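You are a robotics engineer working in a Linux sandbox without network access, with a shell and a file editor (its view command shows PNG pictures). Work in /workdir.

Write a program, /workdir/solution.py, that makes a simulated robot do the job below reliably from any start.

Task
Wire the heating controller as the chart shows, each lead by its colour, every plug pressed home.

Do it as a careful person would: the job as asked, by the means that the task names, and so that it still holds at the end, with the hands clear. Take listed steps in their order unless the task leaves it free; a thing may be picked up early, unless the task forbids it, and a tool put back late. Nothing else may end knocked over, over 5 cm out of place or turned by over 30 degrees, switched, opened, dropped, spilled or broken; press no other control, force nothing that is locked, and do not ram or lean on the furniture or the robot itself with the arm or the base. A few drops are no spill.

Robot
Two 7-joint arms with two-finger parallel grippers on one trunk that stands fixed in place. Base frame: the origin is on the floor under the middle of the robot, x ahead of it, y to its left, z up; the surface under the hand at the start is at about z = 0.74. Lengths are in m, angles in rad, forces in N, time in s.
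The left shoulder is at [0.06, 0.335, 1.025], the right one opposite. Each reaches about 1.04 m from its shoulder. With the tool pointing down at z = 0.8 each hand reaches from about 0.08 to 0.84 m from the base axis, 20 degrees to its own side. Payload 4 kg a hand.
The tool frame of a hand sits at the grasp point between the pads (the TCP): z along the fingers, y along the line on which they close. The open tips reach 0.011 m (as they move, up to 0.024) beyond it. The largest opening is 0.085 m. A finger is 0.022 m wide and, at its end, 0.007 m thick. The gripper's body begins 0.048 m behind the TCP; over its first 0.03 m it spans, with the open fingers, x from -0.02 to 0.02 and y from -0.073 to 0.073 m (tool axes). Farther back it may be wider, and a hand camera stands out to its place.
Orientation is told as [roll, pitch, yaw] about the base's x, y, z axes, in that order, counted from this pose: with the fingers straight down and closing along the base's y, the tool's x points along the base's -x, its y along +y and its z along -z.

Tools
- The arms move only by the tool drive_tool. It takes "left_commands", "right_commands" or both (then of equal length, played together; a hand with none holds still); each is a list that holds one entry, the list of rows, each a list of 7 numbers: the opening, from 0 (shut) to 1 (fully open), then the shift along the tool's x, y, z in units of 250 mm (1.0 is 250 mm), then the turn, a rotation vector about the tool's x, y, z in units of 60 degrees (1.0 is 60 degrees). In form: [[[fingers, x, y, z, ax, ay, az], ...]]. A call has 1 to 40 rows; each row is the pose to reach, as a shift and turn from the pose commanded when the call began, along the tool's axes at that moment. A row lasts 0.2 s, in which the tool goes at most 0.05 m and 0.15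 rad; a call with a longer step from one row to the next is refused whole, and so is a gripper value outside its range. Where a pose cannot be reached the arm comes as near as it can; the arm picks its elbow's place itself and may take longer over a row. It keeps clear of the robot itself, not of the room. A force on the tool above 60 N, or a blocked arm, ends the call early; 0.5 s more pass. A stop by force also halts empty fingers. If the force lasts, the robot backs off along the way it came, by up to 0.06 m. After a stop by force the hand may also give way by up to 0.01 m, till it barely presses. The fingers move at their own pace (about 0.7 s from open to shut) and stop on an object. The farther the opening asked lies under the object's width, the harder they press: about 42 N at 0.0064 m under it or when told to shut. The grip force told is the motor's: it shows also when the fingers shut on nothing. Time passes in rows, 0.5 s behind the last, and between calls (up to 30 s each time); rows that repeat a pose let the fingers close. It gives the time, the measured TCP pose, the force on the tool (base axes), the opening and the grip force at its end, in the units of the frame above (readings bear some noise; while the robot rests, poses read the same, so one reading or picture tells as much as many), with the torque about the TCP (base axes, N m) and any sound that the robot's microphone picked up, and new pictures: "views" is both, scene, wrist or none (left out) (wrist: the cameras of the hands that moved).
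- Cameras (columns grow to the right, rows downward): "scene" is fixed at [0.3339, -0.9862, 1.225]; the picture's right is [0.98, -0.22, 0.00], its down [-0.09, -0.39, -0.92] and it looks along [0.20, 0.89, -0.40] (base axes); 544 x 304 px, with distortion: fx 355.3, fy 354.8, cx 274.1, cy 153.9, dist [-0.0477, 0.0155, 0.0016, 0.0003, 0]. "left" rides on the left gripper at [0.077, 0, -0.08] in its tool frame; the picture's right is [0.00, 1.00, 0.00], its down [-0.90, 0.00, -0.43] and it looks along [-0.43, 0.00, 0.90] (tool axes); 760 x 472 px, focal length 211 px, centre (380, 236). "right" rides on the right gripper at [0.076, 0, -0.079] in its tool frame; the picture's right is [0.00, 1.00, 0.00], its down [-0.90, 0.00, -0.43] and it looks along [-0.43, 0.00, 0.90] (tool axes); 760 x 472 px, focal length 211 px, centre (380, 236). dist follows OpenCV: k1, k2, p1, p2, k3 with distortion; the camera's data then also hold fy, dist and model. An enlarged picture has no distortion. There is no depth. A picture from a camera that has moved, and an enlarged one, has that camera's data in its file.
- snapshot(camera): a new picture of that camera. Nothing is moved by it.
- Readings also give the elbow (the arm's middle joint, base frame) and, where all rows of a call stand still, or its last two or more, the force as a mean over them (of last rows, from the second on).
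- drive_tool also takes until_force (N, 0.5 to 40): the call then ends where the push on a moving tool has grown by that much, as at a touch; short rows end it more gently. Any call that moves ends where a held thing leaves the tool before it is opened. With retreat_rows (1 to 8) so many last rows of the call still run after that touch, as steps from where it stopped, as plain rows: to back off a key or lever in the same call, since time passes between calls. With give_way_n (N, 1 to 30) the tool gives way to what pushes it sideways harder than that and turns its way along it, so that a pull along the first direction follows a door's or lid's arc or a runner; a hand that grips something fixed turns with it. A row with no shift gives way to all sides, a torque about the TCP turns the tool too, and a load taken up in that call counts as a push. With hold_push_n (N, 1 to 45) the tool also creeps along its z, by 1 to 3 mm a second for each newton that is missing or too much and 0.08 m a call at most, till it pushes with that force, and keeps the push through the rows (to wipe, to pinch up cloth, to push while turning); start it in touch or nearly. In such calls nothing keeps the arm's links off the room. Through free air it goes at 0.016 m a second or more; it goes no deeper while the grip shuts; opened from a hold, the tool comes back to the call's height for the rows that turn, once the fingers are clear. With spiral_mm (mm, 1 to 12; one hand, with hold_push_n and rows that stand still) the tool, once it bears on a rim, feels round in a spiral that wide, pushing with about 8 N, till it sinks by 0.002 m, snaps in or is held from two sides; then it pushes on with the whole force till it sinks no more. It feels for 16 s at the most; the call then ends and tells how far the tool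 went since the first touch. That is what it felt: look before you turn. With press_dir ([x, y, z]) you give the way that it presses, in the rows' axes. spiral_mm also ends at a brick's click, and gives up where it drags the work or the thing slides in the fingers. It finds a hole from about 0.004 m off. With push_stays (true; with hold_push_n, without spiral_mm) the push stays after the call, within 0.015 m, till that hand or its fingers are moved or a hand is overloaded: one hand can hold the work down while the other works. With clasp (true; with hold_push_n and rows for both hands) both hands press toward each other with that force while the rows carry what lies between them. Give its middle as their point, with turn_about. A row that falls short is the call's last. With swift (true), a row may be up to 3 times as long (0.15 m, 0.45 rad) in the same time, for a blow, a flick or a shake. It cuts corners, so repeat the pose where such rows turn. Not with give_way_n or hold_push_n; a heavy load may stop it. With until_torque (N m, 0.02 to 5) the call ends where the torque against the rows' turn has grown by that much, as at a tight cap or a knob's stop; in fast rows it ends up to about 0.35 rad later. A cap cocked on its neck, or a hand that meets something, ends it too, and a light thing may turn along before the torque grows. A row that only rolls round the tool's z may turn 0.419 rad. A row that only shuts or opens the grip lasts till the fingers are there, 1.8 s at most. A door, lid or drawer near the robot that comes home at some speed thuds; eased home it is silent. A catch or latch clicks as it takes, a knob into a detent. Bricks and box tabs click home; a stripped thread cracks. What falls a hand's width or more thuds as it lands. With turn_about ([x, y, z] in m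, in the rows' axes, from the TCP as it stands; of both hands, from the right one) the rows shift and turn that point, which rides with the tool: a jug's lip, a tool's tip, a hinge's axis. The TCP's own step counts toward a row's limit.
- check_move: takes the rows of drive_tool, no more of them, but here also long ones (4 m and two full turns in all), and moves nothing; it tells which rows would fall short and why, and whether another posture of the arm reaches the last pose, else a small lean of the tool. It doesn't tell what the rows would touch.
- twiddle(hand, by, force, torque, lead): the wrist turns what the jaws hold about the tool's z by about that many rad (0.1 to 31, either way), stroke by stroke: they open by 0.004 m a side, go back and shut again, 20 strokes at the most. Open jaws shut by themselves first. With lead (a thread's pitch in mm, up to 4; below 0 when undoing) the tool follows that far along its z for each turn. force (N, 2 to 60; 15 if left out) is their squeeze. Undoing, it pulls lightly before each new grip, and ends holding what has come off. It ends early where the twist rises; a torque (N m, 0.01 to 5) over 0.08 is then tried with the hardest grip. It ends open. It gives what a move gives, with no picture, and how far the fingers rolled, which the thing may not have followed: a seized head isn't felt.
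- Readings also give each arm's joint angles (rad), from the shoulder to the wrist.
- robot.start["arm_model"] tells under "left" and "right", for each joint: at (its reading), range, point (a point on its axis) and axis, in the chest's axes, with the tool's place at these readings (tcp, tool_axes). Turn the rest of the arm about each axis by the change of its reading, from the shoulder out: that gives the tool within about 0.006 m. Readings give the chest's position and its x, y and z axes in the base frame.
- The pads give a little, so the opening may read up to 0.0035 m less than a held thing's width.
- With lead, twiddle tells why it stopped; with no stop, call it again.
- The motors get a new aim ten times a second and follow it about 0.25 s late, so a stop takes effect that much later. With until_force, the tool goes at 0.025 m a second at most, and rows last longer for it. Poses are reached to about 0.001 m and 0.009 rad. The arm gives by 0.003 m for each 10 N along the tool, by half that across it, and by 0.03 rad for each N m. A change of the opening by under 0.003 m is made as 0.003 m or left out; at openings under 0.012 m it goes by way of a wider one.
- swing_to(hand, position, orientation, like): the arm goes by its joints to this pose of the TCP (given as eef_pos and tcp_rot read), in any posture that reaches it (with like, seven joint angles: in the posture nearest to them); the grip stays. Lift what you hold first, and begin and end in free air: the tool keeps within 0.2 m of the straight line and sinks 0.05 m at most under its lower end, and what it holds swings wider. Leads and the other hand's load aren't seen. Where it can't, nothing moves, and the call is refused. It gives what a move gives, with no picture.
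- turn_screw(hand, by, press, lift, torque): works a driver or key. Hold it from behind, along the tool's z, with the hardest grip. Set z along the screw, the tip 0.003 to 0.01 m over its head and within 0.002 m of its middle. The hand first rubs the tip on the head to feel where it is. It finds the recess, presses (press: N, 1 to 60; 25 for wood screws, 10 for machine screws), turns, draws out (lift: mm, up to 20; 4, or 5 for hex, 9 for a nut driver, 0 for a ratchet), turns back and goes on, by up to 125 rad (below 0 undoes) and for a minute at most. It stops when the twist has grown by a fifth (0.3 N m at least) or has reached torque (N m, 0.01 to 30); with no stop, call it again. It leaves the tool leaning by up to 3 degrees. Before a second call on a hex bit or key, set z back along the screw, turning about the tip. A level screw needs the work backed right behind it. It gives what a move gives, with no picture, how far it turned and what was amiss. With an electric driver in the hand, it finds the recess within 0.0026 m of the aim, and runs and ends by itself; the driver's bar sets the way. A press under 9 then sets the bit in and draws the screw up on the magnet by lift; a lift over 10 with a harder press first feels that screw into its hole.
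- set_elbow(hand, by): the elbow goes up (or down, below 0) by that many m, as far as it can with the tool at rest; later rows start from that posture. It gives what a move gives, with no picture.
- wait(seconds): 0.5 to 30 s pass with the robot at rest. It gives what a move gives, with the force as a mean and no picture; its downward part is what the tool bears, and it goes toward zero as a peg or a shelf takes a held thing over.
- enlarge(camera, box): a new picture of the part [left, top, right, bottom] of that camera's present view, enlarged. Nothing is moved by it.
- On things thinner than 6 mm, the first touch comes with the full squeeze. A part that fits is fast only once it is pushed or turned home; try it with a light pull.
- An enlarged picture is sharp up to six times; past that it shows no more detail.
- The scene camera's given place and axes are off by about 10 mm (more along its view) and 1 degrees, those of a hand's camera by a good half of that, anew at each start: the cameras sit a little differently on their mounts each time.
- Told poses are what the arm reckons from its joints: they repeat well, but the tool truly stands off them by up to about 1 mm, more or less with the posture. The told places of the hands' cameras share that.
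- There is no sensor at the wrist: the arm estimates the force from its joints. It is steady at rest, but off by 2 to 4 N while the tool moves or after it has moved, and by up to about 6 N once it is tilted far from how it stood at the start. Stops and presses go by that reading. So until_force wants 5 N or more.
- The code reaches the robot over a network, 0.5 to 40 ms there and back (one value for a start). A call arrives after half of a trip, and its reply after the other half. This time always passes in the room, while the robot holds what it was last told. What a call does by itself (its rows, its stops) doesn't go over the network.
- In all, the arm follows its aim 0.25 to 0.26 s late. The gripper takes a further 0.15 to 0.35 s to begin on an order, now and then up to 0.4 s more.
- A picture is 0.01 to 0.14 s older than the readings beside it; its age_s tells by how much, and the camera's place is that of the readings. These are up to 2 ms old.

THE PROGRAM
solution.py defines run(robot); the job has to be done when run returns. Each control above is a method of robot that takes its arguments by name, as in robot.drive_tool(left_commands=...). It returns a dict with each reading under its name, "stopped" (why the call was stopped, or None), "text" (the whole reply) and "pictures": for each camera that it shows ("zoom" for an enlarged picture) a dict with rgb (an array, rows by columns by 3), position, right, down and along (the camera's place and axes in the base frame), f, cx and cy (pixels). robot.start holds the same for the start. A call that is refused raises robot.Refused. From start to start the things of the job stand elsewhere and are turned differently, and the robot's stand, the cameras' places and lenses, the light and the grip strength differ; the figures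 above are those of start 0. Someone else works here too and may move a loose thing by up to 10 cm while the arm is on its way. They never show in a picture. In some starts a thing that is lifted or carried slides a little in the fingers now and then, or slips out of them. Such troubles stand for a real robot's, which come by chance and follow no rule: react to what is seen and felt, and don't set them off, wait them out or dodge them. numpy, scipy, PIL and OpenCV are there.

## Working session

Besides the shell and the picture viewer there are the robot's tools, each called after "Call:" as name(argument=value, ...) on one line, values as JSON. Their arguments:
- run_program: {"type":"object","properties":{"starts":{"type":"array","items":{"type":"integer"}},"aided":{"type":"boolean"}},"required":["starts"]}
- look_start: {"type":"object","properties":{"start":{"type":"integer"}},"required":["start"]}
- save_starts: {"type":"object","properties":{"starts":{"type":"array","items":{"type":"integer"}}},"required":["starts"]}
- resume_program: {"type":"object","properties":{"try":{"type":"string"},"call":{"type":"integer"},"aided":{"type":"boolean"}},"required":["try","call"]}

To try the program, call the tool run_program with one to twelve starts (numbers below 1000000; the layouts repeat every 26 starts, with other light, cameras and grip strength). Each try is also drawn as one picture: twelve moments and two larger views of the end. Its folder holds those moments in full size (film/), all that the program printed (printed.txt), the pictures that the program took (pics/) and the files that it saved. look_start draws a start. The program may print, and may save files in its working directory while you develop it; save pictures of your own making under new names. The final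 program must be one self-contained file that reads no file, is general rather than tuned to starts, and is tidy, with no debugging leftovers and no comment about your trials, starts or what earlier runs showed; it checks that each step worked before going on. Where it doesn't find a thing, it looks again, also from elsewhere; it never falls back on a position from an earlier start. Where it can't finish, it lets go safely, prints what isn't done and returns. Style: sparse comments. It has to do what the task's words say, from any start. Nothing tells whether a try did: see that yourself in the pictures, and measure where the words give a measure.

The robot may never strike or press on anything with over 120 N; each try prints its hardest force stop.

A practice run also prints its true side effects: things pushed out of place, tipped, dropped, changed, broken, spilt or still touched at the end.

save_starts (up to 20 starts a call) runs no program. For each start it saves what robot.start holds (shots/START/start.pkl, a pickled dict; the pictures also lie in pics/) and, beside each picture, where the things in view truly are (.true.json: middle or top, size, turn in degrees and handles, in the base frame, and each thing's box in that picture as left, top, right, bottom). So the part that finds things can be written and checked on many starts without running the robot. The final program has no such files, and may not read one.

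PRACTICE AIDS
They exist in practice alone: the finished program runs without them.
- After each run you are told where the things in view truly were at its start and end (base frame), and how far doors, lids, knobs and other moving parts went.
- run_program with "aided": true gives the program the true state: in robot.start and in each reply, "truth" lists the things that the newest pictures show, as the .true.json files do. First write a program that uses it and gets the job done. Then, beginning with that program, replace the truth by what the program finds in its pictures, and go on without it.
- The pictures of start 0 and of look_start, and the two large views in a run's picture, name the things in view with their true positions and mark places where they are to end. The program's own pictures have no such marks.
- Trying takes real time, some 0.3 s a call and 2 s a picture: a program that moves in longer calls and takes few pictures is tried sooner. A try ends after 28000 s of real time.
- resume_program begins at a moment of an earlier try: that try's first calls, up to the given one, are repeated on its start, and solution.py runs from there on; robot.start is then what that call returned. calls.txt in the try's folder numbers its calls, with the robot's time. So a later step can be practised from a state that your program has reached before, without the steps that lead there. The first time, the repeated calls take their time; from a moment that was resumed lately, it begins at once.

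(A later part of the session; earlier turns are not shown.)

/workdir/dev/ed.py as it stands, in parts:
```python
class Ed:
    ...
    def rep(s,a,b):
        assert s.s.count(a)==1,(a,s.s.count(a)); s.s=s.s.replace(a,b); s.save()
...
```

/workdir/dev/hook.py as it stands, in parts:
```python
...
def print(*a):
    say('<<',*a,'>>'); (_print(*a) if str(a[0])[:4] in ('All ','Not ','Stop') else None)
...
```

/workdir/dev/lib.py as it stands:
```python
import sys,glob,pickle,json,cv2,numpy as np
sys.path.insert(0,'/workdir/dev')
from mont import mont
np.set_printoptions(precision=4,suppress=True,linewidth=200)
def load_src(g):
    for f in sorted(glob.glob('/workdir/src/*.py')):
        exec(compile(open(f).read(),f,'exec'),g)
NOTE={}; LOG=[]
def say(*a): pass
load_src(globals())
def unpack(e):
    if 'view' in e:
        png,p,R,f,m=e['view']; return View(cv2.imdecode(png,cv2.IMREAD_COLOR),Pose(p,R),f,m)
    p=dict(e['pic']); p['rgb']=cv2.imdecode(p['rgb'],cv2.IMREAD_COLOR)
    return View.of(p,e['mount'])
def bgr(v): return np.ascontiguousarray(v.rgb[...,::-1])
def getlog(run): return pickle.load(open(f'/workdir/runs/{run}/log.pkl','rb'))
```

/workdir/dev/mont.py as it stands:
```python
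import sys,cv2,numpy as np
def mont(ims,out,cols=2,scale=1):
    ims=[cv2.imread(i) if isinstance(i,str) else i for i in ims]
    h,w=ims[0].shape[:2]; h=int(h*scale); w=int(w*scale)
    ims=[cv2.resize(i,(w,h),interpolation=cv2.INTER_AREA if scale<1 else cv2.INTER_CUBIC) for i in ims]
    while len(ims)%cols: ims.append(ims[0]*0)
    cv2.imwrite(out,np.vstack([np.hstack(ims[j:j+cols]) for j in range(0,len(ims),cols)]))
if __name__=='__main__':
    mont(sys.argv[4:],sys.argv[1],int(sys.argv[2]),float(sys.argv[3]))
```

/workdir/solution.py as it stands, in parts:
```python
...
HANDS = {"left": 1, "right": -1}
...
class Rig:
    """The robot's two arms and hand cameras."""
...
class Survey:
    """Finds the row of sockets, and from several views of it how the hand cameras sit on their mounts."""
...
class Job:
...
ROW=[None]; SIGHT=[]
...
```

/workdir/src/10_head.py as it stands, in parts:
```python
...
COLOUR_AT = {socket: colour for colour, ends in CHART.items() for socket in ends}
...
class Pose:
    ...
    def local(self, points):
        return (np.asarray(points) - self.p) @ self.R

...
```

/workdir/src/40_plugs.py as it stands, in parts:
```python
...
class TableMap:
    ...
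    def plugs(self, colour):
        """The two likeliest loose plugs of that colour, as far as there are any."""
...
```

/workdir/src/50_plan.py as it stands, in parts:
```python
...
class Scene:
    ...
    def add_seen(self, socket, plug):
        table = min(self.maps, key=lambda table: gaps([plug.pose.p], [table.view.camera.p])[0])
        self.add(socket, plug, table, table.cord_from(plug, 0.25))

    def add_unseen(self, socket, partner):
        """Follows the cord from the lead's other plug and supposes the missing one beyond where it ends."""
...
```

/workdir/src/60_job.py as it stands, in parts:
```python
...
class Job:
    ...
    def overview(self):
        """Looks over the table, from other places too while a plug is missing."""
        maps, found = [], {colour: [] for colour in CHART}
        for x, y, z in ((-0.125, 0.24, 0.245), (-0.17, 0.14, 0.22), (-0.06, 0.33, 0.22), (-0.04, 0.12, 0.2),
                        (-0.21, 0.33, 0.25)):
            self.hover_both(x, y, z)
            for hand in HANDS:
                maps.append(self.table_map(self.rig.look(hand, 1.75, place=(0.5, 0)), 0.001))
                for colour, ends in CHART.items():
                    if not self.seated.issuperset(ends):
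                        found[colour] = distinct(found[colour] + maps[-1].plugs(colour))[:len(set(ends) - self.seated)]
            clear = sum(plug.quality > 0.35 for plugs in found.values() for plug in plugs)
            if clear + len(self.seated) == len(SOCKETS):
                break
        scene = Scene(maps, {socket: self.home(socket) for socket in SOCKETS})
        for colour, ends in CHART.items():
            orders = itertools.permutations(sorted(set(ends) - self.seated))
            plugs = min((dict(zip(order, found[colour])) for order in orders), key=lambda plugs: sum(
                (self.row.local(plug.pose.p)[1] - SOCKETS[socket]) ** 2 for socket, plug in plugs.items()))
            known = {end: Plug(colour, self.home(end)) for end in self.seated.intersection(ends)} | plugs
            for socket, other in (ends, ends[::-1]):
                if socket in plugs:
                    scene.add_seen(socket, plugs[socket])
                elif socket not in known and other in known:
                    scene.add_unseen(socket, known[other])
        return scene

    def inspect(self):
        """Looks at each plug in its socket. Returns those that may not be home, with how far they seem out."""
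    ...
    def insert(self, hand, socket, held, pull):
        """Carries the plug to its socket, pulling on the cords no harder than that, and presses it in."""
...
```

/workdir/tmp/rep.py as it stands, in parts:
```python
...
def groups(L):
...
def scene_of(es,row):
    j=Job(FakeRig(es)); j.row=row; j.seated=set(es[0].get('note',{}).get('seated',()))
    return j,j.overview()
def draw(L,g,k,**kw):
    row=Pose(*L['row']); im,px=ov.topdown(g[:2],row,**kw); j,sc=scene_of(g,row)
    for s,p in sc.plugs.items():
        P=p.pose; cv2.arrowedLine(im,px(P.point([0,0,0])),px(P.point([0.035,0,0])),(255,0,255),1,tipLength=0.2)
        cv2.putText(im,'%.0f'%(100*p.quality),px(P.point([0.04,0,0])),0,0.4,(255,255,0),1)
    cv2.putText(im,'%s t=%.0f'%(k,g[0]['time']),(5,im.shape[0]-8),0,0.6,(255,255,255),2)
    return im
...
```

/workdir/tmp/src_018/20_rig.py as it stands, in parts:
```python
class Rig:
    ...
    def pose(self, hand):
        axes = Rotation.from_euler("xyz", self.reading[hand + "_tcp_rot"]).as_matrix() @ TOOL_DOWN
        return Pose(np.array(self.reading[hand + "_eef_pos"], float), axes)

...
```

```bash
cd /workdir && sed -n 260,520p src/60_job.py; cat dev/build.sh dev/hook.py tmp/tug.py
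```

```text
                options.append((min(room, 0.035) - 0.05 * length + 0.005 * np.cos(way - plug.pose.yaw), pose))
        for _, pose in sorted(options, key=lambda option: -option[0])[:8]:
            if self.can_go(hand, pose @ held.inverse()):
                return pose
        return plug.pose

    def best_pull(self, plug, grasp, length, others, snags):
        """The worth and the shift of the pull, on the cord that far from the plug, that frees it best."""
        options = []
        for way, far in itertools.product(rad(np.arange(0, 360, 15)), (0.04, 0.06, 0.08, 0.1, 0.12, 0.15)):
            heading = facing(way)[:, 0]
            end = grasp.shifted(far * heading)
            line = (plug.pose.p - end.p) * [1, 1, 0]
            drawn = np.linalg.norm(line) - length
            if (drawn < 0.025 or self.row.local(end.p)[0] < 0.01 - TABLE_DEPTH
                    or self.slack(plug.colour, end.p) < length + 0.015 or not self.clear_of_row(end)):
                continue
            trailing = Pose(plug.pose.p - drawn * line / np.linalg.norm(line), facing(np.arctan2(line[1], line[0])))
            room = min(others.query(trailing.point(np.outer([-0.015, 0, 0.015], [1, 0, 0])))[0].min(), 0.035)
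            path = np.outer(np.arange(0.008, far + 0.01, 0.004), heading) + [*grasp.p[:2], LYING_Z]
            passage = min(others.query(path)[0].min(), 0.016)
            swing = 0.01 * wrap(trailing.yaw - plug.pose.yaw) ** 2 + 0.003 * trailing.yaw ** 2
            behind = np.arange(0, length + PIN_TIP, 0.004)
            caught = snags.query(trailing.point(np.outer(PIN_TIP - behind, [1, 0, 0])))[0] < 0.005
            undone = 0.03 * caught.any() + 0.4 * behind[caught].max(initial=0) + 2 * self.astray(trailing.p)
            options.append((room + 8 * passage - 0.05 * far - swing - undone, far * heading))
        return max(options, key=lambda option: option[0], default=(None, None))

    def tugs(self, socket, scene):
        """The ways to draw a plug into the open by its cord, the best first: the hand's pose and its shift."""
        plug, cord, view = scene.plugs[socket], scene.cords[socket], scene.views[socket]
        own = scene.points[plug.colour]
        shown = gaps(cord, own) < 0.004
        own = own[gaps(own, np.vstack([cord, plug.pose.point(np.outer([-0.015, 0, 0.015], [1, 0, 0]))])) > 0.012]
        others = cKDTree(np.vstack([np.zeros(3), *{**scene.points, plug.colour: own}.values()]))
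        behind = scene.snags(socket)
        snags = cKDTree(np.vstack([np.zeros(3), *(scene.points[colour] for colour in behind)]))
        options = []
        for index in range(3 + int(max([0, *behind.values()]) / 0.005), len(cord) - 2):
            along = cord[index - 1] - cord[index + 1]
            along *= 1 if along[0] > -0.002 else -1
            place = view.cast(view.project(cord[index]), TABLE_Z + CORD_RADIUS)
            grasp = pinch_at(place, np.arctan2(along[1], along[0]), 0, 0.0005)
            worth, shift = self.best_pull(plug, grasp, 0.005 * index - BOOT_END, others, snags)
            if shift is not None and shown[index] and self.clear_of_row(grasp):
                room = others.query(cord[index - 2:index + 3])[0].min()
                worth += 8 * min(room, 0.015) + min(room, 0.022) - 0.0007 * index
                worth -= np.clip(0.12 - 4 * gaps(self.vain_tugs, [place]), 0, None).sum() if self.vain_tugs else 0
                options.append((worth, grasp, shift))
        return [option[1:] for option in sorted(options, key=lambda option: -option[0])]

    def pull_free(self, socket, scene):
        rig, plug = self.rig, scene.plugs[socket]
        for grasp, shift in self.tugs(socket, scene):
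            hand = hand_for(grasp.p[1] + shift[1] / 2)
            if self.can_go(hand, grasp.shifted(0.1 * UP), grasp, grasp.shifted(shift)):
                break
        else:
            raise Trouble("the cord cannot be taken either")
        spot = Pose(np.array([*grasp.p[:2], LYING_Z]), grasp.R @ TOOL_DOWN)
        self.vain_tugs.append(spot.p)
        say("tug", plug.pose.local(spot.p)[:2].round(3), shift[:2].round(3)); NOTE.update(tug=(spot.p, shift))  #dev
        self.approach(hand, grasp.shifted(0.1 * UP), self.CORD_OPENING)
        table = self.table_map(rig.look(hand, 4.5, spot.p), 0.0004)
        cord = within(spot.local(table.places[table.masks[plug.colour]]), (-0.008, 0.008), (0, 0.009))
        if len(cord) < 100:
            raise Trouble("the cord is not where it was seen")
        grasp = grasp.shifted(np.median(cord[:, 1]) * spot.R[:, 1])
        if self.lower(hand, grasp) > 0.003:
            raise Trouble("the fingers met something beside the cord")
        rig.grip(hand, 0)
        say("w%.1f" % (1000 * rig.width(hand)))  #dev
        if not 0.001 < rig.width(hand) < 0.0075:
            raise Trouble("the fingers did not shut on the cord alone")
        rig.move(hand, grasp.shifted(0.006 * UP), step=0.004)
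        if not rig.move(hand, grasp.shifted(shift + 0.008 * UP), step=0.004, until_force=6.5):
            self.vain_tugs.pop()
        else: print("tug stopped", rig.force(hand).round(), (rig.pose(hand).p - grasp.p).round(3))  #dev

    # Plugging in

    def check_hold(self, hand, colour, held):
        """The plug's pose in the hand as the camera sees it; small differences from the felt one are noise."""
        expected = self.rig.pose(hand) @ held
        seen, offsets, score = held_plug(self.rig.look(hand, 6, expected.p), colour, expected)
        say("[%.1f %.1f %.0f %.2f]" % (offsets[0], offsets[2], offsets[4], score))  #dev
        tip = expected.local(seen.point([PIN_TIP, 0, 0])) - [PIN_TIP, 0, 0]
        if score < 0.3 or (abs(tip[0]) < 0.002 and abs(tip[2]) < 0.0015 and abs(offsets[4]) < 2.5):
            return held
        return held @ Pose(offsets[:3] * [0.001, 0, 0.001], facing(0, rad(offsets[4])))

    def press(self, hand, socket, held, aside=(0.0, 0.0), entered=False):
        """Pushes the plug at its socket, with a wiggle if it binds. Returns whether it went home.

        A plug that has entered the socket before may go home without a snap.
        """
        rig = self.rig
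        heard = len(rig.sounds)
        mouth = Pose(np.array([HALF_LENGTH, 0, 0]), np.eye(3))

        def push(beyond, pitch=0.0):
            aim = self.home(socket) @ mouth @ Pose(np.array([beyond, *aside]), facing(0, rad(pitch))) @ mouth.inverse()
            stop = rig.move(hand, aim @ held.inverse(), step=0.003, dwell=1, touching=True)
            out = -self.home(socket).local((rig.pose(hand) @ held).p)[0]
            say("%.1f/%.0fN" % (1000 * out, -rig.force(hand)[0]))  #dev
            return np.inf if stop or rig.width(hand) < 0.012 else out

        def snapped():
            return "snap" in rig.sounds[heard:]

        out = push(0.0)
        if out < 0.0078 or snapped():
            out = push(0.011)
            for pitch in (5, -5):
                if 0.0015 < out < 0.0078 and not snapped():
                    out = push(0.011, pitch)
        rig.relax(hand)
        say("snap" if snapped() else "-")  #dev
        return out < 0.004 if snapped() else entered and out < 0.0015

    def insert(self, hand, socket, held, pull):
        """Carries the plug to its socket, pulling on the cords no harder than that, and presses it in."""
        rig = self.rig
        before = self.home(socket, self.STAND_OFF) @ held.inverse()
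        above = before.shifted((self.CARRY_Z - self.row.p[2]) * UP)
        self.carry(hand, above.shifted(-0.03 * self.row.R[:, 0]), above, step=0.025, until_force=pull)
        self.carry(hand, before, step=0.012)
        for aside in np.array([(0, 0), (0, 0), (0, -2.5), (0, 2.5), (2.5, 0), (-2.5, 0)]) * 0.001:
            held = self.check_hold(hand, COLOUR_AT[socket], held)
            pressed = self.home(socket) @ held.inverse()
            if not self.clear_of_row(pressed) or not rig.reaches({hand: [pressed]}):
                raise Trouble("the plug sits too askew in the fingers")
            before = self.home(socket, self.STAND_OFF) @ held.inverse()
            self.carry(hand, before.shifted(self.row.R @ [0.008, *aside]), step=0.008)
            if self.press(hand, socket, held, aside):
                return
            self.carry(hand, rig.pose(hand).shifted(-0.016 * self.row.R[:, 0]), before, step=0.005)
        raise Trouble("the plug does not go into its socket")

    def wire(self, socket, scene):
        """Takes a loose plug to its socket. Where freeing it has not helped, it is tried as it lies."""
        as_it_lies = self.failures[socket] % 4 == 3
        if not scene.plugs[socket].quality:
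            raise Blocked("the plug is not to be seen")
        if scene.snags(socket) and not as_it_lies:
            say({k: round(1000 * float(v)) for k, v in scene.snags(socket).items()})  #dev
            raise Blocked("its cord runs under another lead")
        hand, tilt = self.choose_grasp(scene.plugs[socket], socket)
        say(hand[0], round(np.degrees(tilt)))  #dev
        plug, table = self.close_look(hand, tilt, scene.plugs[socket])
        ahead = self.free_part(plug, tilt, table)
        if not as_it_lies:
            if self.under_cord(plug, table):
                raise Blocked("the plug is under a cord")
            if ahead is None:
                raise Blocked("another plug lies against it")
        ahead = ahead or 0.0
        held = self.pick(hand, tilt, plug, ahead, table)
        if ahead > 0:
            self.set_down(hand, self.open_place(hand, plug, held, scene), held)
            raise Moved("it could be taken by its front only, and was laid in the open")
        try:
            self.insert(hand, socket, held, 16 if as_it_lies else 8)
        except Trouble:
            if self.rig.width(hand) > 0.012:
                self.set_down(hand, plug.pose, held)
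            raise
        self.seated.add(socket)

    def press_again(self, socket, out):
        """Feels for the plug in a socket and presses it home; an empty socket is to be wired anew."""
        rig = self.rig
        held = level_hold(self.TILTS[0], 0.003)
        grasp = self.home(socket, out) @ held.inverse()
        hand = hand_for(grasp.p[1])
        self.approach(hand, grasp.shifted(0.1 * UP))
        if self.lower(hand, grasp) > 0.005:
            raise Trouble("the fingers met something beside the socket")
        rig.grip(hand, 0)
        if rig.width(hand) < 0.012:
            self.seated.remove(socket)
        elif not self.press(hand, socket, held, entered=True):
            raise Trouble("the plug does not go home")

    def attempt(self, socket, step, *arguments):
        """Runs a step and leaves the hands open and raised. Returns the trouble it met, or None."""
        try:
            step(socket, *arguments)
        except (Trouble, self.rig.robot.Refused) as trouble:
            print(f"{COLOUR_AT[socket]} plug, {socket}: {trouble}")
            return trouble
        finally:
            self.let_go()
        return None

    def wire_loose(self):
        while len(self.seated) < len(SOCKETS) and self.failures.total() < 40:
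            NOTE.clear(); NOTE.update(seated=set(self.seated), n=len(LOG))  #dev
            scene = self.overview()
            if not scene.plugs:
                return
            planner = Planner(scene, self.failures)
            socket = planner.next_socket()
            note_plan(self, planner, socket)  #dev
            self.rig.sounds = ""
            trouble = self.attempt(socket, self.wire, scene)
            if trouble:
                self.failures[socket] += 1
                if isinstance(trouble, Blocked) or (self.failures[socket] % 2 == 0 and not isinstance(trouble, Moved)):
                    self.attempt(socket, self.pull_free, scene)
            if set(self.rig.sounds.split()) - {"snap"}: print("heard", self.rig.sounds.split())  #dev
            if "pop" in self.rig.sounds and len(self.seated) < len(SOCKETS):
                self.secure()

    def secure(self):
        """Presses home whatever has worked loose. Returns whether all seated plugs were found home."""
        say("\ninspect")  #dev
        doubtful = self.inspect()
        if doubtful: print("again", {k: round(1000 * float(v), 1) for k, v in doubtful.items()})  #dev
        self.unsure = {socket for socket, out in sorted(doubtful.items())
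                       if self.attempt(socket, self.press_again, out)}
        return not doubtful

    def run(self):
        rig = self.rig
        rig.drive({hand: [tool_at([0.42, 0.3 * sign, 1.0])] for hand, sign in HANDS.items()}, dwell=1)
        for hand in HANDS:
            rig.flip_wrist(hand)
        self.row = Survey(rig).run()
        for _ in range(4):
            self.wire_loose()
            if self.secure() and len(self.seated) == len(SOCKETS):
                break
        NOTE.clear(); NOTE.update(seated=set(self.seated), n=len(LOG)); self.overview()  #dev

    def withdraw(self):
        self.let_go()
        self.rig.opening = dict.fromkeys(HANDS, FULL_OPENING)
        self.rig.drive({hand: [self.rig.aim[hand].shifted(0.05 * UP), tool_at([0.42, 0.3 * sign, 1.0])]
                        for hand, sign in HANDS.items()})


def run(robot):
    job = Job(Rig(robot))
    try:
        job.run()
    except (Trouble, robot.Refused) as trouble:
        print("Stopped:", trouble)
    job.withdraw()
    missing = [f"{COLOUR_AT[socket]} plug to {socket}" for socket in SOCKETS if socket not in job.seated - job.unsure]
    print("Not done: " + ", ".join(missing) if missing else "All twelve plugs are home.")
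#!/bin/sh
cd /workdir
if [ "$1" = final ]; then cat src/*.py | grep -v '#dev$' > solution.py; else cat src/*.py dev/hook.py > solution.py; fi
python -m py_compile solution.py && rm -rf __pycache__


# ---- development only ----
import pickle, time, sys
np.set_printoptions(precision=4,suppress=True,linewidth=200)
LOG=[]
NOTE={}
ROW=[None]; SIGHT=[]
_look=Rig.look
def _look2(self,hand,zoom,point=None,place=(0.5,0.5),corrected=True):
    v=_look(self,hand,zoom,point,place,corrected)
    if corrected:
        LOG.append(dict(by=sys._getframe(1).f_code.co_name,hand=hand,view=(cv2.imencode('.png',v.rgb)[1],v.camera.p,v.camera.R,v.f,v.middle),mount=self.mount[hand].copy(),tool=(self.pose(hand).p,self.pose(hand).R),width=self.width(hand),time=self.reading['time'],truth=self.robot.truth,point=point,note=dict(NOTE)))
    return v
Rig.look=_look2
_srun=Survey.run
def _srun2(self):
    ROW[0]=_srun(self); SIGHT.extend((h,(v.camera.p,v.camera.R,v.f,v.middle),w,p) for h,v,w,p in self.sightings); return ROW[0]
Survey.run=_srun2
class _Robot:
    def __init__(self,robot): self.r=robot; self.truth=robot.start.get('truth')
    def __getattr__(self,n): return getattr(self.r,n)
    def enlarge(self,**kw):
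        r=self.r.enlarge(**kw); self.truth=r.get('truth'); return r
_out=open('detail.txt','w')
def say(*a): _out.write(' '.join(map(str,a))+' '); _out.flush()
_print=print
def print(*a):
    say('<<',*a,'>>'); (_print(*a) if str(a[0])[:4] in ('All ','Not ','Stop') else None)
NOW=[0]
SCENES={}
def note_plan(job,planner,socket):
    loose=frozenset(planner.scene.plugs); NOW[0]=job.rig.reading['time']
    say("\n%.0f %s (%.1f/%.1f)" % (NOW[0], socket[:7], planner.cost(socket, loose)-1.01*planner.rests[loose-{socket}], planner.cost(socket, loose)))
    NOTE.update(socket=socket, colour=COLOUR_AT[socket])
    SCENES[NOTE['n']]=dict(socket=socket,plugs={s:(p.pose.p,p.pose.R,p.quality) for s,p in planner.scene.plugs.items()})
_run=run
def run(robot):
    try: _run(_Robot(robot))
    finally: pickle.dump(dict(log=LOG,sight=SIGHT,scenes=SCENES,row=ROW[0] and (ROW[0].p,ROW[0].R)),open('log.pkl','wb'))
Rig.force=lambda self,hand: np.array(self.reading[hand + "_wrist_force"], float)
import sys; sys.path.insert(0,'tmp')
from rep import *
ims=[]
for a in sys.argv[1:]:
    run,t,sock=a.split(':'); L=getlog(run); g=min(groups(L),key=lambda g:abs(g[0]['time']-float(t))); row=Pose(*L['row'])
    j,sc=scene_of(g,row); s=[k for k in SOCKETS if k.replace(' ','').startswith(sock)][0]; p=sc.plugs[s]; y=row.local(p.pose.p)[1]
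    im,px=ov.topdown(g[:2],row,y0=y+0.2,y1=y-0.2,scale=0.001)
    t0=time.time(); T=j.tugs(s,sc); print(len(T),round(time.time()-t0,1),sc.snags(s))
    for q in sc.cords[s]: cv2.circle(im,px(q),1,(255,255,0),-1)
    for spot,shift in T[:1]: cv2.arrowedLine(im,px(spot.p),px(spot.p+shift),(255,0,255),2)
    ims.append(im[:400,:400])
mont(ims,'tmp/a.png',min(4,len(ims)))
```

```bash
cd /workdir && cat tmp/rep.py; cat dev/ed.py; cat runs/019_start1040/detail.txt | cut -c1-260 | tail -50
```

```text
import sys,time; sys.path.insert(0,'dev')
from lib import *
import lib,ov; lib.NOTE={}
class FakeRig:
    def __init__(s,es): s.es=list(es); s.last={}
    def drive(s,*a,**k): pass
    def look(s,h,*a,**k):
        if s.es: e=s.es.pop(0); s.last[e['hand']]=e
        return unpack(s.last[h])
def groups(L):
    out=[]; prev=None
    for e in L['log']:
        if e['by']=='overview':
            if 'n' in e['note']: new=not out or e['note']['n']!=out[-1][-1]['note']['n']
            else: new=not out or (e['hand']=='left' and abs(Pose(*L['row']).local(e['tool'][0])[1]-0.24)<0.01)
            if new: out.append([])
            out[-1].append(e)
    return out
def scene_of(es,row):
    j=Job(FakeRig(es)); j.row=row; j.seated=set(es[0].get('note',{}).get('seated',()))
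    return j,j.overview()
def draw(L,g,k,**kw):
    row=Pose(*L['row']); im,px=ov.topdown(g[:2],row,**kw); j,sc=scene_of(g,row)
    for s,p in sc.plugs.items():
        P=p.pose; cv2.arrowedLine(im,px(P.point([0,0,0])),px(P.point([0.035,0,0])),(255,0,255),1,tipLength=0.2)
        cv2.putText(im,'%.0f'%(100*p.quality),px(P.point([0.04,0,0])),0,0.4,(255,255,0),1)
    cv2.putText(im,'%s t=%.0f'%(k,g[0]['time']),(5,im.shape[0]-8),0,0.6,(255,255,255),2)
    return im
if __name__=='__main__':
    ims=[]
    for a in sys.argv[1:]:
        run,t,y=a.split(':'); L=getlog(run); g=min(groups(L),key=lambda g:abs(g[0]['time']-float(t)))
        ims.append(draw(L,g,run,y0=float(y)+0.25,y1=float(y)-0.25,scale=0.001))
    mont(ims,'tmp/a.png',min(len(ims),3))
class Ed:
    def __init__(s,f): s.f='/workdir/src/'+f; s.s=open(s.f).read()
    def rep(s,a,b):
        assert s.s.count(a)==1,(a,s.s.count(a)); s.s=s.s.replace(a,b); s.save()
    def sub(s,a,b,new):
        i=s.s.index(a); j=s.s.index(b,i) if b else len(s.s); s.s=s.s[:i]+new+s.s[j:]; s.save()
    def save(s): open(s.f,'w').write(s.s)
199 port 6 (0.4/4.4) r 15 a0 c5 w14.7 [0.6 -0.1 -0 0.70] 5.6/10N 0.6/22N snap 
234 heating (0.2/4.1) l 15 a0 c2 w15.2 [-0.4 -0.4 -0 0.58] 4.3/10N -0.7/20N snap 
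267 tank se (0.1/3.9) l 15 a0 c2 w14.7 [0.1 0.2 0 0.52] 5.1/10N 0.2/20N snap 
298 room th (1.4/4.4) {'green': 41} << white plug, room thermostat: its cord runs under another lead >> tug [-0.108  0.023] [-0.01   0.039] w3.2 
319 room th (1.3/5.0) {'green': 38} << white plug, room thermostat: its cord runs under another lead >> tug [-0.108  0.004] [-0.09   0.156] w3.2 
359 outdoor (0.0/3.6) r 15 << black plug, outdoor sensor: the plug is not where it was seen >> << black plug, outdoor sensor: the cord cannot be taken either >> 
384 outdoor (0.0/3.6) << black plug, outdoor sensor: no hand can take the plug where it lies >> << black plug, outdoor sensor: the cord cannot be taken either >> 
399 port 1 (0.4/5.3) r 15 a0 c5 w14.7 [0.1 -0.1 -0 0.57] 5.1/10N -0.0/20N snap 
448 hall va (0.2/4.6) l 15 a0 c2 w15.2 [0.0 -0.4 -1 0.55] 5.0/10N -0.1/23N snap 
492 port 3 (1.0/7.0) {'red': 1} << blue plug, port 3: its cord runs under another lead >> tug [-0.061  0.002] [-0.077  0.021] w3.2 
525 outdoor (0.0/3.2) << black plug, outdoor sensor: no hand can take the plug where it lies >> << black plug, outdoor sensor: the cord cannot be taken either >> 
539 room th (0.1/3.4) r 15 a0 c2 w15.2 [-0.3 0.6 0 0.59] 5.2/9N -0.2/23N snap 
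592 port 5 (3.2/3.3) r 15 << yellow plug, port 5: the plug is under a cord >> tug [-0.041 -0.001] [-0.052  0.03 ] w2.9 
630 port 5 (0.9/0.9) r 15 a0 c2 w14.7 [0.0 0.1 -0 0.55] 5.2/12N 0.2/22N snap 
671 port 3 (0.0/1.0) r 15 a0 c2 w14.7 [-0.1 -0.6 -1 0.57] 5.0/8N -0.5/22N snap 
721 outdoor (0.0/0.0) << black plug, outdoor sensor: no hand can take the plug where it lies >> << black plug, outdoor sensor: the cord cannot be taken either >> 
734 outdoor (1.4/1.4) {'yellow': 25} << black plug, outdoor sensor: its cord runs under another lead >> tug [-0.078 -0.01 ] [-0.097 -0.026] w3.2 << tug stopped [ 2.  1. -0.] [-0.022 -0.007  0.011] >> 
763 outdoor (0.0/0.0) << black plug, outdoor sensor: no hand can take the plug where it lies >> << black plug, outdoor sensor: the cord cannot be taken either >> 
775 outdoor (0.0/0.0) << black plug, outdoor sensor: no hand can take the plug where it lies >> << black plug, outdoor sensor: the cord cannot be taken either >> 
788 outdoor (0.0/0.0) << black plug, outdoor sensor: no hand can take the plug where it lies >> << black plug, outdoor sensor: the cord cannot be taken either >> 
801 outdoor (0.0/0.0) << black plug, outdoor sensor: no hand can take the plug where it lies >> << black plug, outdoor sensor: the cord cannot be taken either >> 
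814 outdoor (0.0/0.0) << black plug, outdoor sensor: no hand can take the plug where it lies >> << black plug, outdoor sensor: the cord cannot be taken either >> 
827 outdoor (0.0/0.0) << black plug, outdoor sensor: no hand can take the plug where it lies >> << black plug, outdoor sensor: the cord cannot be taken either >> 
840 outdoor (0.0/0.0) << black plug, outdoor sensor: no hand can take the plug where it lies >> << black plug, outdoor sensor: the cord cannot be taken either >> 
853 outdoor (0.0/0.0) << black plug, outdoor sensor: no hand can take the plug where it lies >> << black plug, outdoor sensor: the cord cannot be taken either >> 
866 outdoor (0.0/0.0) << black plug, outdoor sensor: no hand can take the plug where it lies >> << black plug, outdoor sensor: the cord cannot be taken either >> 
878 outdoor (0.0/0.0) << black plug, outdoor sensor: no hand can take the plug where it lies >> << black plug, outdoor sensor: the cord cannot be taken either >> 
892 outdoor (0.0/0.0) << black plug, outdoor sensor: no hand can take the plug where it lies >> << black plug, outdoor sensor: the cord cannot be taken either >> 
905 outdoor (0.0/0.0) << black plug, outdoor sensor: no hand can take the plug where it lies >> << black plug, outdoor sensor: the cord cannot be taken either >> 
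919 outdoor (0.0/0.0) << black plug, outdoor sensor: no hand can take the plug where it lies >> << black plug, outdoor sensor: the cord cannot be taken either >> 
932 outdoor (0.0/0.0) << black plug, outdoor sensor: no hand can take the plug where it lies >> << black plug, outdoor sensor: the cord cannot be taken either >> 
944 outdoor (0.0/0.0) << black plug, outdoor sensor: no hand can take the plug where it lies >> << black plug, outdoor sensor: the cord cannot be taken either >> 
957 outdoor (0.0/0.0) << black plug, outdoor sensor: no hand can take the plug where it lies >> << black plug, outdoor sensor: the cord cannot be taken either >> 
969 outdoor (0.0/0.0) << black plug, outdoor sensor: no hand can take the plug where it lies >> << black plug, outdoor sensor: the cord cannot be taken either >> 
981 outdoor (0.0/0.0) << black plug, outdoor sensor: no hand can take the plug where it lies >> << black plug, outdoor sensor: the cord cannot be taken either >> 
993 outdoor (0.0/0.0) << black plug, outdoor sensor: no hand can take the plug where it lies >> << black plug, outdoor sensor: the cord cannot be taken either >> 
1006 outdoor (0.0/0.0) r 15 << black plug, outdoor sensor: the plug is not where it was seen >> << black plug, outdoor sensor: the cord cannot be taken either >> 
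1028 outdoor (0.0/0.0) << black plug, outdoor sensor: no hand can take the plug where it lies >> << black plug, outdoor sensor: the cord cannot be taken either >> 
1042 outdoor (0.0/0.0) << black plug, outdoor sensor: no hand can take the plug where it lies >> << black plug, outdoor sensor: the cord cannot be taken either >> 
1054 outdoor (0.0/0.0) << black plug, outdoor sensor: no hand can take the plug where it lies >> << black plug, outdoor sensor: the cord cannot be taken either >> 
1067 outdoor (0.0/0.0) << black plug, outdoor sensor: no hand can take the plug where it lies >> << black plug, outdoor sensor: the cord cannot be taken either >> 
1080 outdoor (0.0/0.0) << black plug, outdoor sensor: no hand can take the plug where it lies >> << black plug, outdoor sensor: the cord cannot be taken either >> 
1093 outdoor (0.0/0.0) << black plug, outdoor sensor: no hand can take the plug where it lies >> << black plug, outdoor sensor: the cord cannot be taken either >> 
1106 outdoor (0.0/0.0) << black plug, outdoor sensor: no hand can take the plug where it lies >> << black plug, outdoor sensor: the cord cannot be taken either >> 
1119 outdoor (0.0/0.0) << black plug, outdoor sensor: no hand can take the plug where it lies >> << black plug, outdoor sensor: the cord cannot be taken either >> 
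1132 outdoor (0.0/0.0) << black plug, outdoor sensor: no hand can take the plug where it lies >> << black plug, outdoor sensor: the cord cannot be taken either >> 
inspect hve 0.4/0.48 hmp -0.1/0.53 rat -0.2/0.59 p 1 -0.6/0.51 p 2 0.1/0.49 p 3 0.0/0.51 p 4 0.1/0.66 p 5 0.2/0.51 p 6 -0.0/0.57 sve 0.1/0.50 tor -0.1/0.48 
inspect hve 0.2/0.48 hmp -0.2/0.53 rat 0.1/0.61 p 1 -0.4/0.51 p 2 0.3/0.49 p 3 0.1/0.51 p 4 -0.1/0.67 p 5 -0.1/0.51 p 6 -1.2/0.71 sve -0.1/0.50 tor 0.0/0.48 << again {'port 6': 1.2} >> 2.2/2N 1.0/23N - 
inspect hve 0.4/0.47 hmp 0.0/0.52 rat -0.3/0.60 p 1 -0.5/0.50 p 2 0.3/0.49 p 3 0.2/0.50 p 4 -0.0/0.67 p 5 -0.0/0.51 p 6 0.1/0.73 sve -0.0/0.50 tor 0.1/0.49 
inspect hve 0.3/0.48 hmp -0.1/0.53 rat -0.2/0.61 p 1 -0.5/0.51 p 2 0.0/0.50 p 3 0.0/0.51 p 4 -0.2/0.68 p 5 -0.1/0.52 p 6 -0.0/0.74 sve -0.1/0.51 tor -0.2/0.49 << Not done: black plug to outdoor sensor >> 
```

```bash
cd /workdir && cat > tmp/fq.py <<'E'
import sys; sys.path.insert(0,'tmp')
from rep import *
L=getlog(sys.argv[1]); row=Pose(*L['row'])
for g in groups(L):
    if not float(sys.argv[2])<=g[0]['time']<=float(sys.argv[3]): continue
    j,sc=scene_of(g,row)
    print(round(g[0]['time']),len(g),{s[:7]:(round(float(p.quality),2),row.local(p.pose.p)[:2].round(2).tolist()) for s,p in sc.plugs.items() if COLOUR_AT[s]=='black'})
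E
cat dev/lib.py | head -40; python tmp/fq.py 019_start1040 340 800
```

```text
import sys,glob,pickle,json,cv2,numpy as np
sys.path.insert(0,'/workdir/dev')
from mont import mont
np.set_printoptions(precision=4,suppress=True,linewidth=200)
def load_src(g):
    for f in sorted(glob.glob('/workdir/src/*.py')):
        exec(compile(open(f).read(),f,'exec'),g)
NOTE={}; LOG=[]
def say(*a): pass
load_src(globals())
def unpack(e):
    if 'view' in e:
        png,p,R,f,m=e['view']; return View(cv2.imdecode(png,cv2.IMREAD_COLOR),Pose(p,R),f,m)
    p=dict(e['pic']); p['rgb']=cv2.imdecode(p['rgb'],cv2.IMREAD_COLOR)
    return View.of(p,e['mount'])
def bgr(v): return np.ascontiguousarray(v.rgb[...,::-1])
def getlog(run): return pickle.load(open(f'/workdir/runs/{run}/log.pkl','rb'))
347 10 {'outdoor': (0.0, [-0.42, 0.15])}
372 10 {'outdoor': (0.0, [-0.42, 0.15])}
387 10 {'outdoor': (0.0, [-0.42, 0.15])}
436 10 {'outdoor': (0.0, [-0.42, 0.15])}
480 10 {'outdoor': (0.0, [-0.42, 0.15])}
513 10 {'outdoor': (0.0, [-0.42, 0.15])}
527 10 {'outdoor': (0.0, [-0.42, 0.15])}
581 10 {'outdoor': (0.0, [-0.42, 0.15])}
619 10 {'outdoor': (0.0, [-0.42, 0.15])}
664 8 {'outdoor': (0.37, [-0.17, 0.02])}
711 10 {'outdoor': (0.34, [-0.17, 0.02])}
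723 10 {'outdoor': (0.34, [-0.18, 0.02])}
753 10 {'outdoor': (0.0, [-0.45, 0.12])}
765 10 {'outdoor': (0.0, [-0.44, 0.12])}
778 10 {'outdoor': (0.0, [-0.44, 0.12])}
790 10 {'outdoor': (0.0, [-0.45, 0.12])}
```

```bash
cd /workdir && python - <<'E'
import sys; sys.path.insert(0,'dev')
from ed import Ed
e=Ed('60_job.py')
e.rep("""                if socket in plugs:
                    scene.add_seen(socket, plugs[socket])
                elif socket not in known and other in known:
                    scene.add_unseen(socket, known[other])
""","""                if socket in plugs:
                    scene.add_seen(socket, plugs[socket])
                # A faint plug that keeps giving trouble may be no more than a crossing of cords.
                doubted = socket in plugs and plugs[socket].quality < 0.45 and self.failures[socket] % 4 == 2
                if (doubted or socket not in known) and other in known:
                    scene.add_unseen(socket, known[other])
""")
E
grep -n "3[3-5][0-9]\.[0-9]" runs/019_start1040/calls.txt | head -30; python - <<'E'
import sys; sys.path.insert(0,'/workdir/tmp'); import os; os.chdir('/workdir')
from rep import *
L=getlog('019_start1040')
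for g in groups(L):
    if 340<g[0]['time']<350 or 700<g[0]['time']<715: print(g[0]['time'],g[0]['note']['seated'])
E
```

```text
202:202 338.4 s drive_tool
203:203 340.5 s drive_tool
204:204 341.8 s drive_tool
205:205 343.1 s drive_tool
206:206 344.2 s drive_tool
207:207 347.3 s drive_tool
208:208 347.4 s enlarge
209:209 348.1 s enlarge
210:210 350.0 s drive_tool
211:211 350.0 s enlarge
212:212 350.7 s enlarge
213:213 353.1 s drive_tool
214:214 353.1 s enlarge
215:215 353.8 s enlarge
216:216 356.0 s drive_tool
217:217 356.0 s enlarge
218:218 356.5 s enlarge
219:219 359.4 s drive_tool
220:220 359.4 s enlarge
347.3 {'port 6', 'tank sensor', 'port 4', 'port 2', 'heating pump', 'study valve'}
711.0 {'port 6', 'tank sensor', 'hall valve', 'port 4', 'port 3', 'port 5', 'port 2', 'heating pump', 'room thermostat', 'port 1', 'study valve'}
```

```bash
cd /workdir && cat > dev/resume.py <<'E'

_rig_init=Rig.__init__
def _rig_init2(self,robot):
    class S: pass
    st=dict(robot.wait(seconds=0.5)); st['pictures']={}
    for h in HANDS:
        r=robot.snapshot(camera=h); st['pictures'][h]=r['pictures'][h]
    s=S(); s.start=st; _rig_init(self,s); self.robot=robot
Rig.__init__=_rig_init2
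_job_init=Job.__init__
def _job_init2(self,rig):
    _job_init(self,rig); self.seated=set(SEATED)
Job.__init__=_job_init2
def _survey3(self):
    self.rig.mount={h:np.array(m) for h,m in MOUNT.items()}
    ROW[0]=Pose(np.array(ROWP[0]),np.array(ROWP[1])); return ROW[0]
Survey.run=_survey3
E
cat > dev/mkresume.py <<'E'
import sys,subprocess; sys.path.insert(0,'/workdir/tmp')
from rep import *
run,t=sys.argv[1],float(sys.argv[2])
L=getlog(run); g=min(groups(L),key=lambda g:abs(g[0]['time']-t))
subprocess.run(['dev/build.sh'])
with open('solution.py','a') as f:
    f.write(open('dev/resume.py').read())
    f.write('SEATED=%r\nMOUNT=%r\nROWP=%r\n'%(g[0]['note']['seated'],{e['hand']:e['mount'].tolist() for e in g},[x.tolist() for x in L['row']]))
print(g[0]['time'],[l for l in open(f'runs/{run}/calls.txt') if abs(float(l.split()[1])-g[0]['time'])<0.3] )
E
head -3 runs/019_start1040/calls.txt; python dev/mkresume.py 019_start1040 347
```

```text
1 2.1 s drive_tool
2 12.9 s swing_to
3 24.0 s swing_to
347.3 ['207 347.3 s drive_tool\n', '208 347.4 s enlarge\n']
```

Call:
resume_program(try="019_start1040", call=207, aided=true)

```text
start 1040: the program ran to its end; ended at 928 s after 403 calls; force stops 0; side effects: none; picture: runs/020_start1040/film.png
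truly, at the start (base frame, m): red lead middle [0.4, 0.135, 0.743]; red lead plug middle [0.534, 0.108, 0.747], turned -119.0 degrees; red lead plug middle [0.496, 0.038, 0.747], turned -119.0 degrees; blue lead middle [0.393, 0.259, 0.743]; blue lead plug middle [0.53, 0.264, 0.747], turned -105.0 degrees; blue lead plug middle [0.51, 0.187, 0.747], turned -105.0 degrees; yellow lead middle [0.438, -0.127, 0.743]; yellow lead plug middle [0.521, -0.017, 0.747], turned -54.0 degrees; yellow lead plug middle [0.568, -0.082, 0.747], turned -54.0 degrees; green lead middle [0.477, -0.408, 0.745]; green lead plug middle [0.599, -0.349, 0.747], turned -82.0 degrees; green lead plug middle [0.61, -0.428, 0.747], turned -82.0 degrees; white lead middle [0.49, -0.238, 0.743]; white lead plug middle [0.6, -0.155, 0.747], turned -70.0 degrees; white lead plug middle [0.627, -0.23, 0.747], turned -70.0 degrees; black lead middle [0.356, -0.373, 0.742]
truly, at the end (base frame, m): red lead middle [0.555, 0.09, 0.757]; red lead plug middle [0.661, 0.245, 0.774], turned -90.0 degrees; red lead plug middle [0.661, -0.065, 0.774], turned -90.0 degrees; blue lead middle [0.547, 0.004, 0.756]; blue lead plug middle [0.661, 0.14, 0.774], turned -90.0 degrees; blue lead plug middle [0.661, -0.133, 0.774], turned -90.0 degrees; yellow lead middle [0.542, -0.083, 0.756]; yellow lead plug middle [0.661, 0.035, 0.774], turned -90.0 degrees; yellow lead plug middle [0.661, -0.201, 0.774], turned -90.0 degrees; green lead middle [0.541, -0.219, 0.754]; green lead plug middle [0.661, -0.099, 0.774], turned -90.0 degrees; green lead plug middle [0.661, -0.335, 0.774], turned -91.0 degrees; white lead middle [0.55, -0.312, 0.754]; white lead plug middle [0.661, -0.167, 0.774], turned -90.0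 degrees; white lead plug middle [0.661, -0.44, 0.774], turned -90.0 degrees; black lead middle [0.56, -0.404, 0.769]
All twelve plugs are home.
```

```bash
cd /workdir && cat runs/020_start1040/detail.txt | cut -c1-300; cat dev/ov.py; python - <<'E'
import sys; sys.path.insert(0,'/workdir/tmp')
from rep import *
L=getlog('020_start1040'); G=groups(L)
print([(i,round(g[0]['time'])) for i,g in enumerate(G)])
ims=[draw(L,g,'',y0=0.3,y1=-0.55,scale=0.0013) for g in [G[0],G[-4],G[-3],G[-1]]]
mont(ims,'tmp/a.png',2)
E
```

```text
365 outdoor (0.0/3.6) << black plug, outdoor sensor: the plug is not to be seen >> tug [-0.08   0.003] [0.13  0.075] w3.2 << tug stopped [ 2. -3. -1.] [0.052 0.031 0.007] >> 
399 room th (0.0/3.5) r 15 a0 c2 w14.7 [-0.8 0.3 0 0.58] 4.4/10N -0.5/21N snap 
453 port 5 (2.1/3.5) r 15 << yellow plug, port 5: the plug is under a cord >> tug [-0.102  0.005] [-0.12  0.  ] w3.2 
494 port 3 (1.0/1.5) l 15 a0 c2 w14.7 [-0.2 -0.2 -0 0.53] 4.8/9N -0.7/19N snap 
544 port 1 (1.6/2.5) {'blue': 0} << red plug, port 1: its cord runs under another lead >> tug [-0.066  0.002] [-0.069  0.04 ] w3.2 
577 hall va (0.0/1.0) l 15 a0 c2 w14.7 [0.0 -0.1 -0 0.55] 5.3/11N 0.2/22N snap 
619 outdoor (0.0/0.2) << black plug, outdoor sensor: the plug is not to be seen >> tug [-0.071  0.003] [ 0.075 -0.13 ] w2.9 
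646 port 5 (0.1/0.3) r 15 a0 c2 w15.2 [0.1 0.1 0 0.51] 5.2/10N 0.0/24N snap 
680 port 1 (0.1/0.1) r 15 a0 c5 w14.7 [0.1 -0.3 -0 0.57] 5.2/10N 0.1/22N snap 
715 outdoor (0.0/0.0) r 15 a0 c2 w15.2 [0.7 0.0 -0 0.69] 5.7/12N 1.0/25N snap << heard ['snap', 'pop'] >> 
inspect hve 0.6/0.47 hmp 0.3/0.54 oor -1.5/0.09 rat -0.2/0.62 p 1 0.2/0.46 p 2 0.2/0.50 p 3 0.1/0.51 p 4 -0.1/0.68 p 5 -0.1/0.52 p 6 -0.2/0.54 sve -0.1/0.51 tor 0.1/0.49 << again {'outdoor sensor': 0.0} >> 
794 outdoor (0.0/0.0) << black plug, outdoor sensor: the plug is not to be seen >> tug [-0.049 -0.002] [-0.116  0.031] w6.4 
819 outdoor (0.0/0.0) r 15 a0 c2 w19.5 << black plug, outdoor sensor: the fingers did not shut on the plug alone >> tug [-0.039  0.004] [-0.077  0.021] w2.9 
852 outdoor (0.0/0.0) r 15 a0 c2 w15.2 [-1.2 3.0 12 0.81] << black plug, outdoor sensor: the plug sits too askew in the fingers >> 
886 outdoor (0.0/0.0) r 15 a0 c2 w15.2 [-1.0 1.7 10 0.80] 4.4/11N -0.8/23N snap 
inspect hve 0.5/0.46 hmp 0.5/0.53 oor -0.1/0.72 rat -0.2/0.63 p 1 0.2/0.48 p 2 0.3/0.49 p 3 0.3/0.50 p 4 -0.1/0.68 p 5 -0.1/0.51 p 6 -0.3/0.54 sve 0.0/0.51 tor 0.2/0.49 << All twelve plugs are home. >> 
import sys; sys.path.insert(0,'/workdir/dev')
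from lib import *
def topdown(entries,row,scale=0.0016,y0=0.56,y1=-0.56):
    xs=np.arange(0.03,-0.37,-scale); ys=np.arange(y0,y1,-scale)
    P=row.point(np.dstack([*np.meshgrid(xs,ys,indexing='ij'),np.full((len(xs),len(ys)),0.7475-row.p[2])]))
    out=np.zeros(P.shape[:2]+(3,),np.uint8); best=np.full(P.shape[:2],9.0)
    for e in entries:
        v=unpack(e); d=np.abs(P[...,1]-v.camera.p[1]); ok=v.shows(P)&(d<best)
        im=sample(bgr(v),v.project(P)).astype(np.float32); im*=130/np.median(im[v.shows(P)],0)
        out[ok]=im.clip(0,255)[ok]; best[ok]=d[ok]
    def px(p):
        l=row.local(p); return np.round(np.stack([(y0-l[...,1])/scale,(0.03-l[...,0])/scale],-1)).astype(np.int32)
    return out,px
def groups(L):
    ov=[e for e in L['log'] if e['by']=='overview']; out=[]
    for e in ov:
        if not out or e['note'].get('n',e['time'])!=out[-1][-1]['note'].get('n',out[-1][-1]['time']): out.append([])
        out[-1].append(e)
    return out
def sheet(L,g,k,det=True,**kw):
    row=Pose(*L['row']); im,px=topdown(g[:2],row,**kw)
    cv2.putText(im,'%d t=%.0f'%(k,g[0]['time']),(5,im.shape[0]-8),0,0.6,(255,255,255),2)
    sc=L.get('scenes',{}).get(g[0]['note'].get('n'))
    if sc and det:
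        for s,(p,R,q) in sc['plugs'].items():
            P=Pose(p,R); cv2.arrowedLine(im,px(P.point([0,0,0])),px(P.point([0.035,0,0])),(255,0,255) if s!=sc.get('socket') else (0,255,255),1,tipLength=0.2)
    return im
if __name__=='__main__':
    L=getlog(sys.argv[1]); G=list(enumerate(groups(L)))
    if len(sys.argv)>2: G=eval('G['+sys.argv[2]+']') if ':' in sys.argv[2] else [G[int(i)] for i in sys.argv[2].split(',')]
    kw={}
    if len(sys.argv)>3: kw=dict(y0=float(sys.argv[3]),y1=float(sys.argv[4]),scale=0.001)
    ims=[sheet(L,g,k,**kw) for k,g in G]
    cols=max(1,min(len(ims),round(1900/ims[0].shape[1]) if len(ims)>4 else round(1400/ims[0].shape[1])))
    mont(ims,'/workdir/tmp/a.png',cols,min(1,1900/cols/ims[0].shape[1]))
[(0, 353), (1, 387), (2, 442), (3, 483), (4, 533), (5, 566), (6, 609), (7, 646), (8, 680), (9, 715), (10, 785), (11, 819), (12, 852), (13, 886), (14, 925)]
```

View /workdir/tmp/a.png

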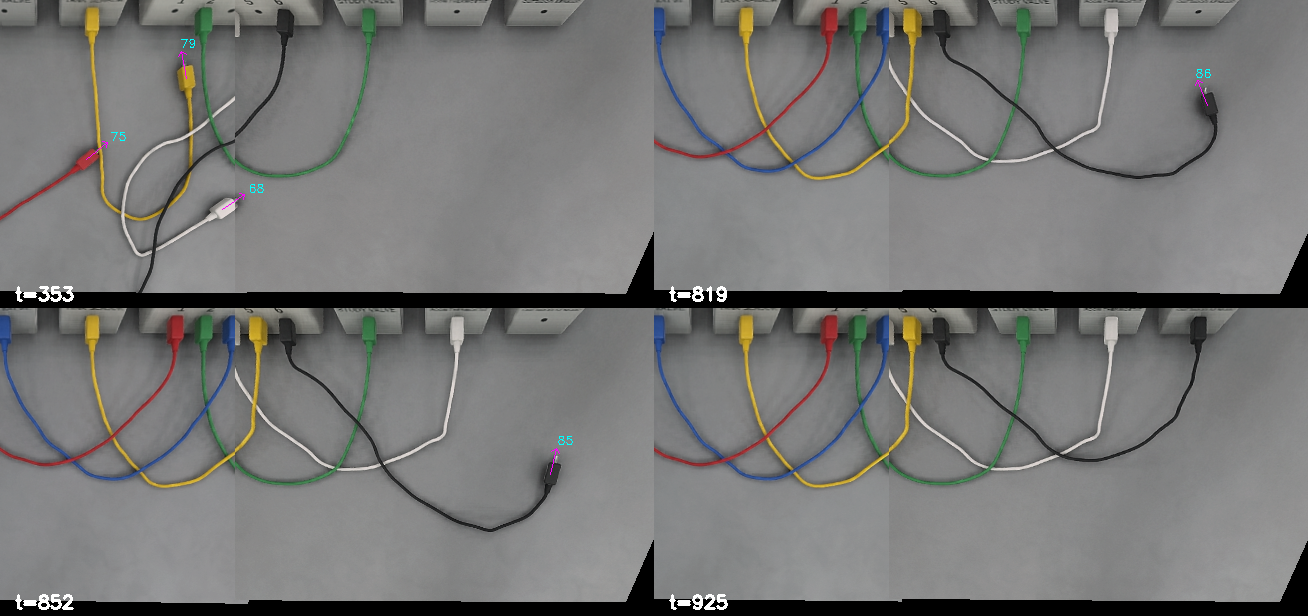

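```bash
cd /workdir && python - <<'E'
import sys; sys.path.insert(0,'/workdir/tmp')
from rep import *
L=getlog('020_start1040'); G=groups(L)
ims=[draw(L,g,'',y0=0.05,y1=-0.55,scale=0.0012) for g in [G[7],G[9],G[10]]]
for e in L['log']:
    if 715<e['time']<785 and (e['by']!='inspect' or e['note'].get('socket')=='outdoor sensor') and e['by']!='overview':
        im=cv2.resize(bgr(unpack(e)),(500,334)); cv2.putText(im,'%s %.0f'%(e['by'],e['time']),(5,20),0,0.6,(0,255,255),2); ims.append(im)
ims=[cv2.resize(i,(500,334)) for i in ims]
mont(ims,'tmp/a.png',3)
E
```

```text
(no output)
```

View /workdir/tmp/a.png

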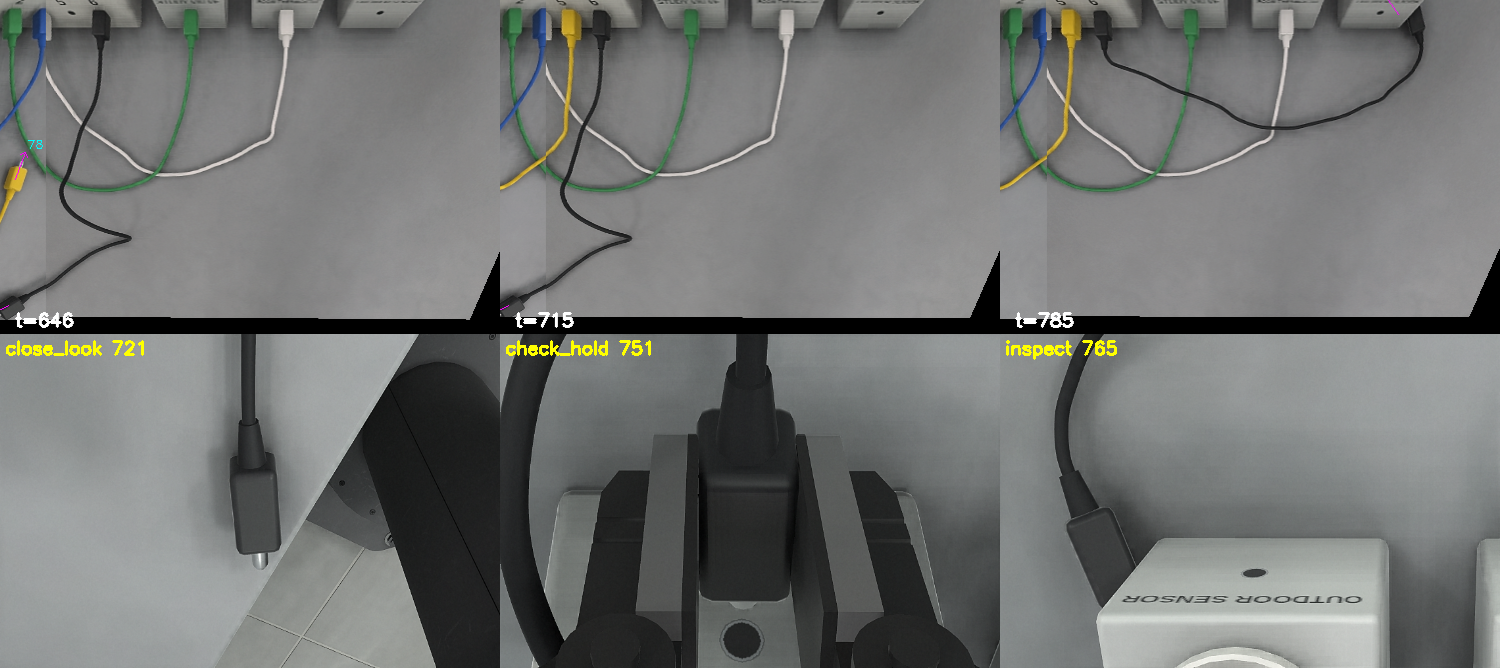

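```bash
cd /workdir && dev/build.sh && tail -3 solution.py
```

```text
    try: _run(_Robot(robot))
    finally: pickle.dump(dict(log=LOG,sight=SIGHT,scenes=SCENES,row=ROW[0] and (ROW[0].p,ROW[0].R)),open('log.pkl','wb'))
Rig.force=lambda self,hand: np.array(self.reading[hand + "_wrist_force"], float)
```

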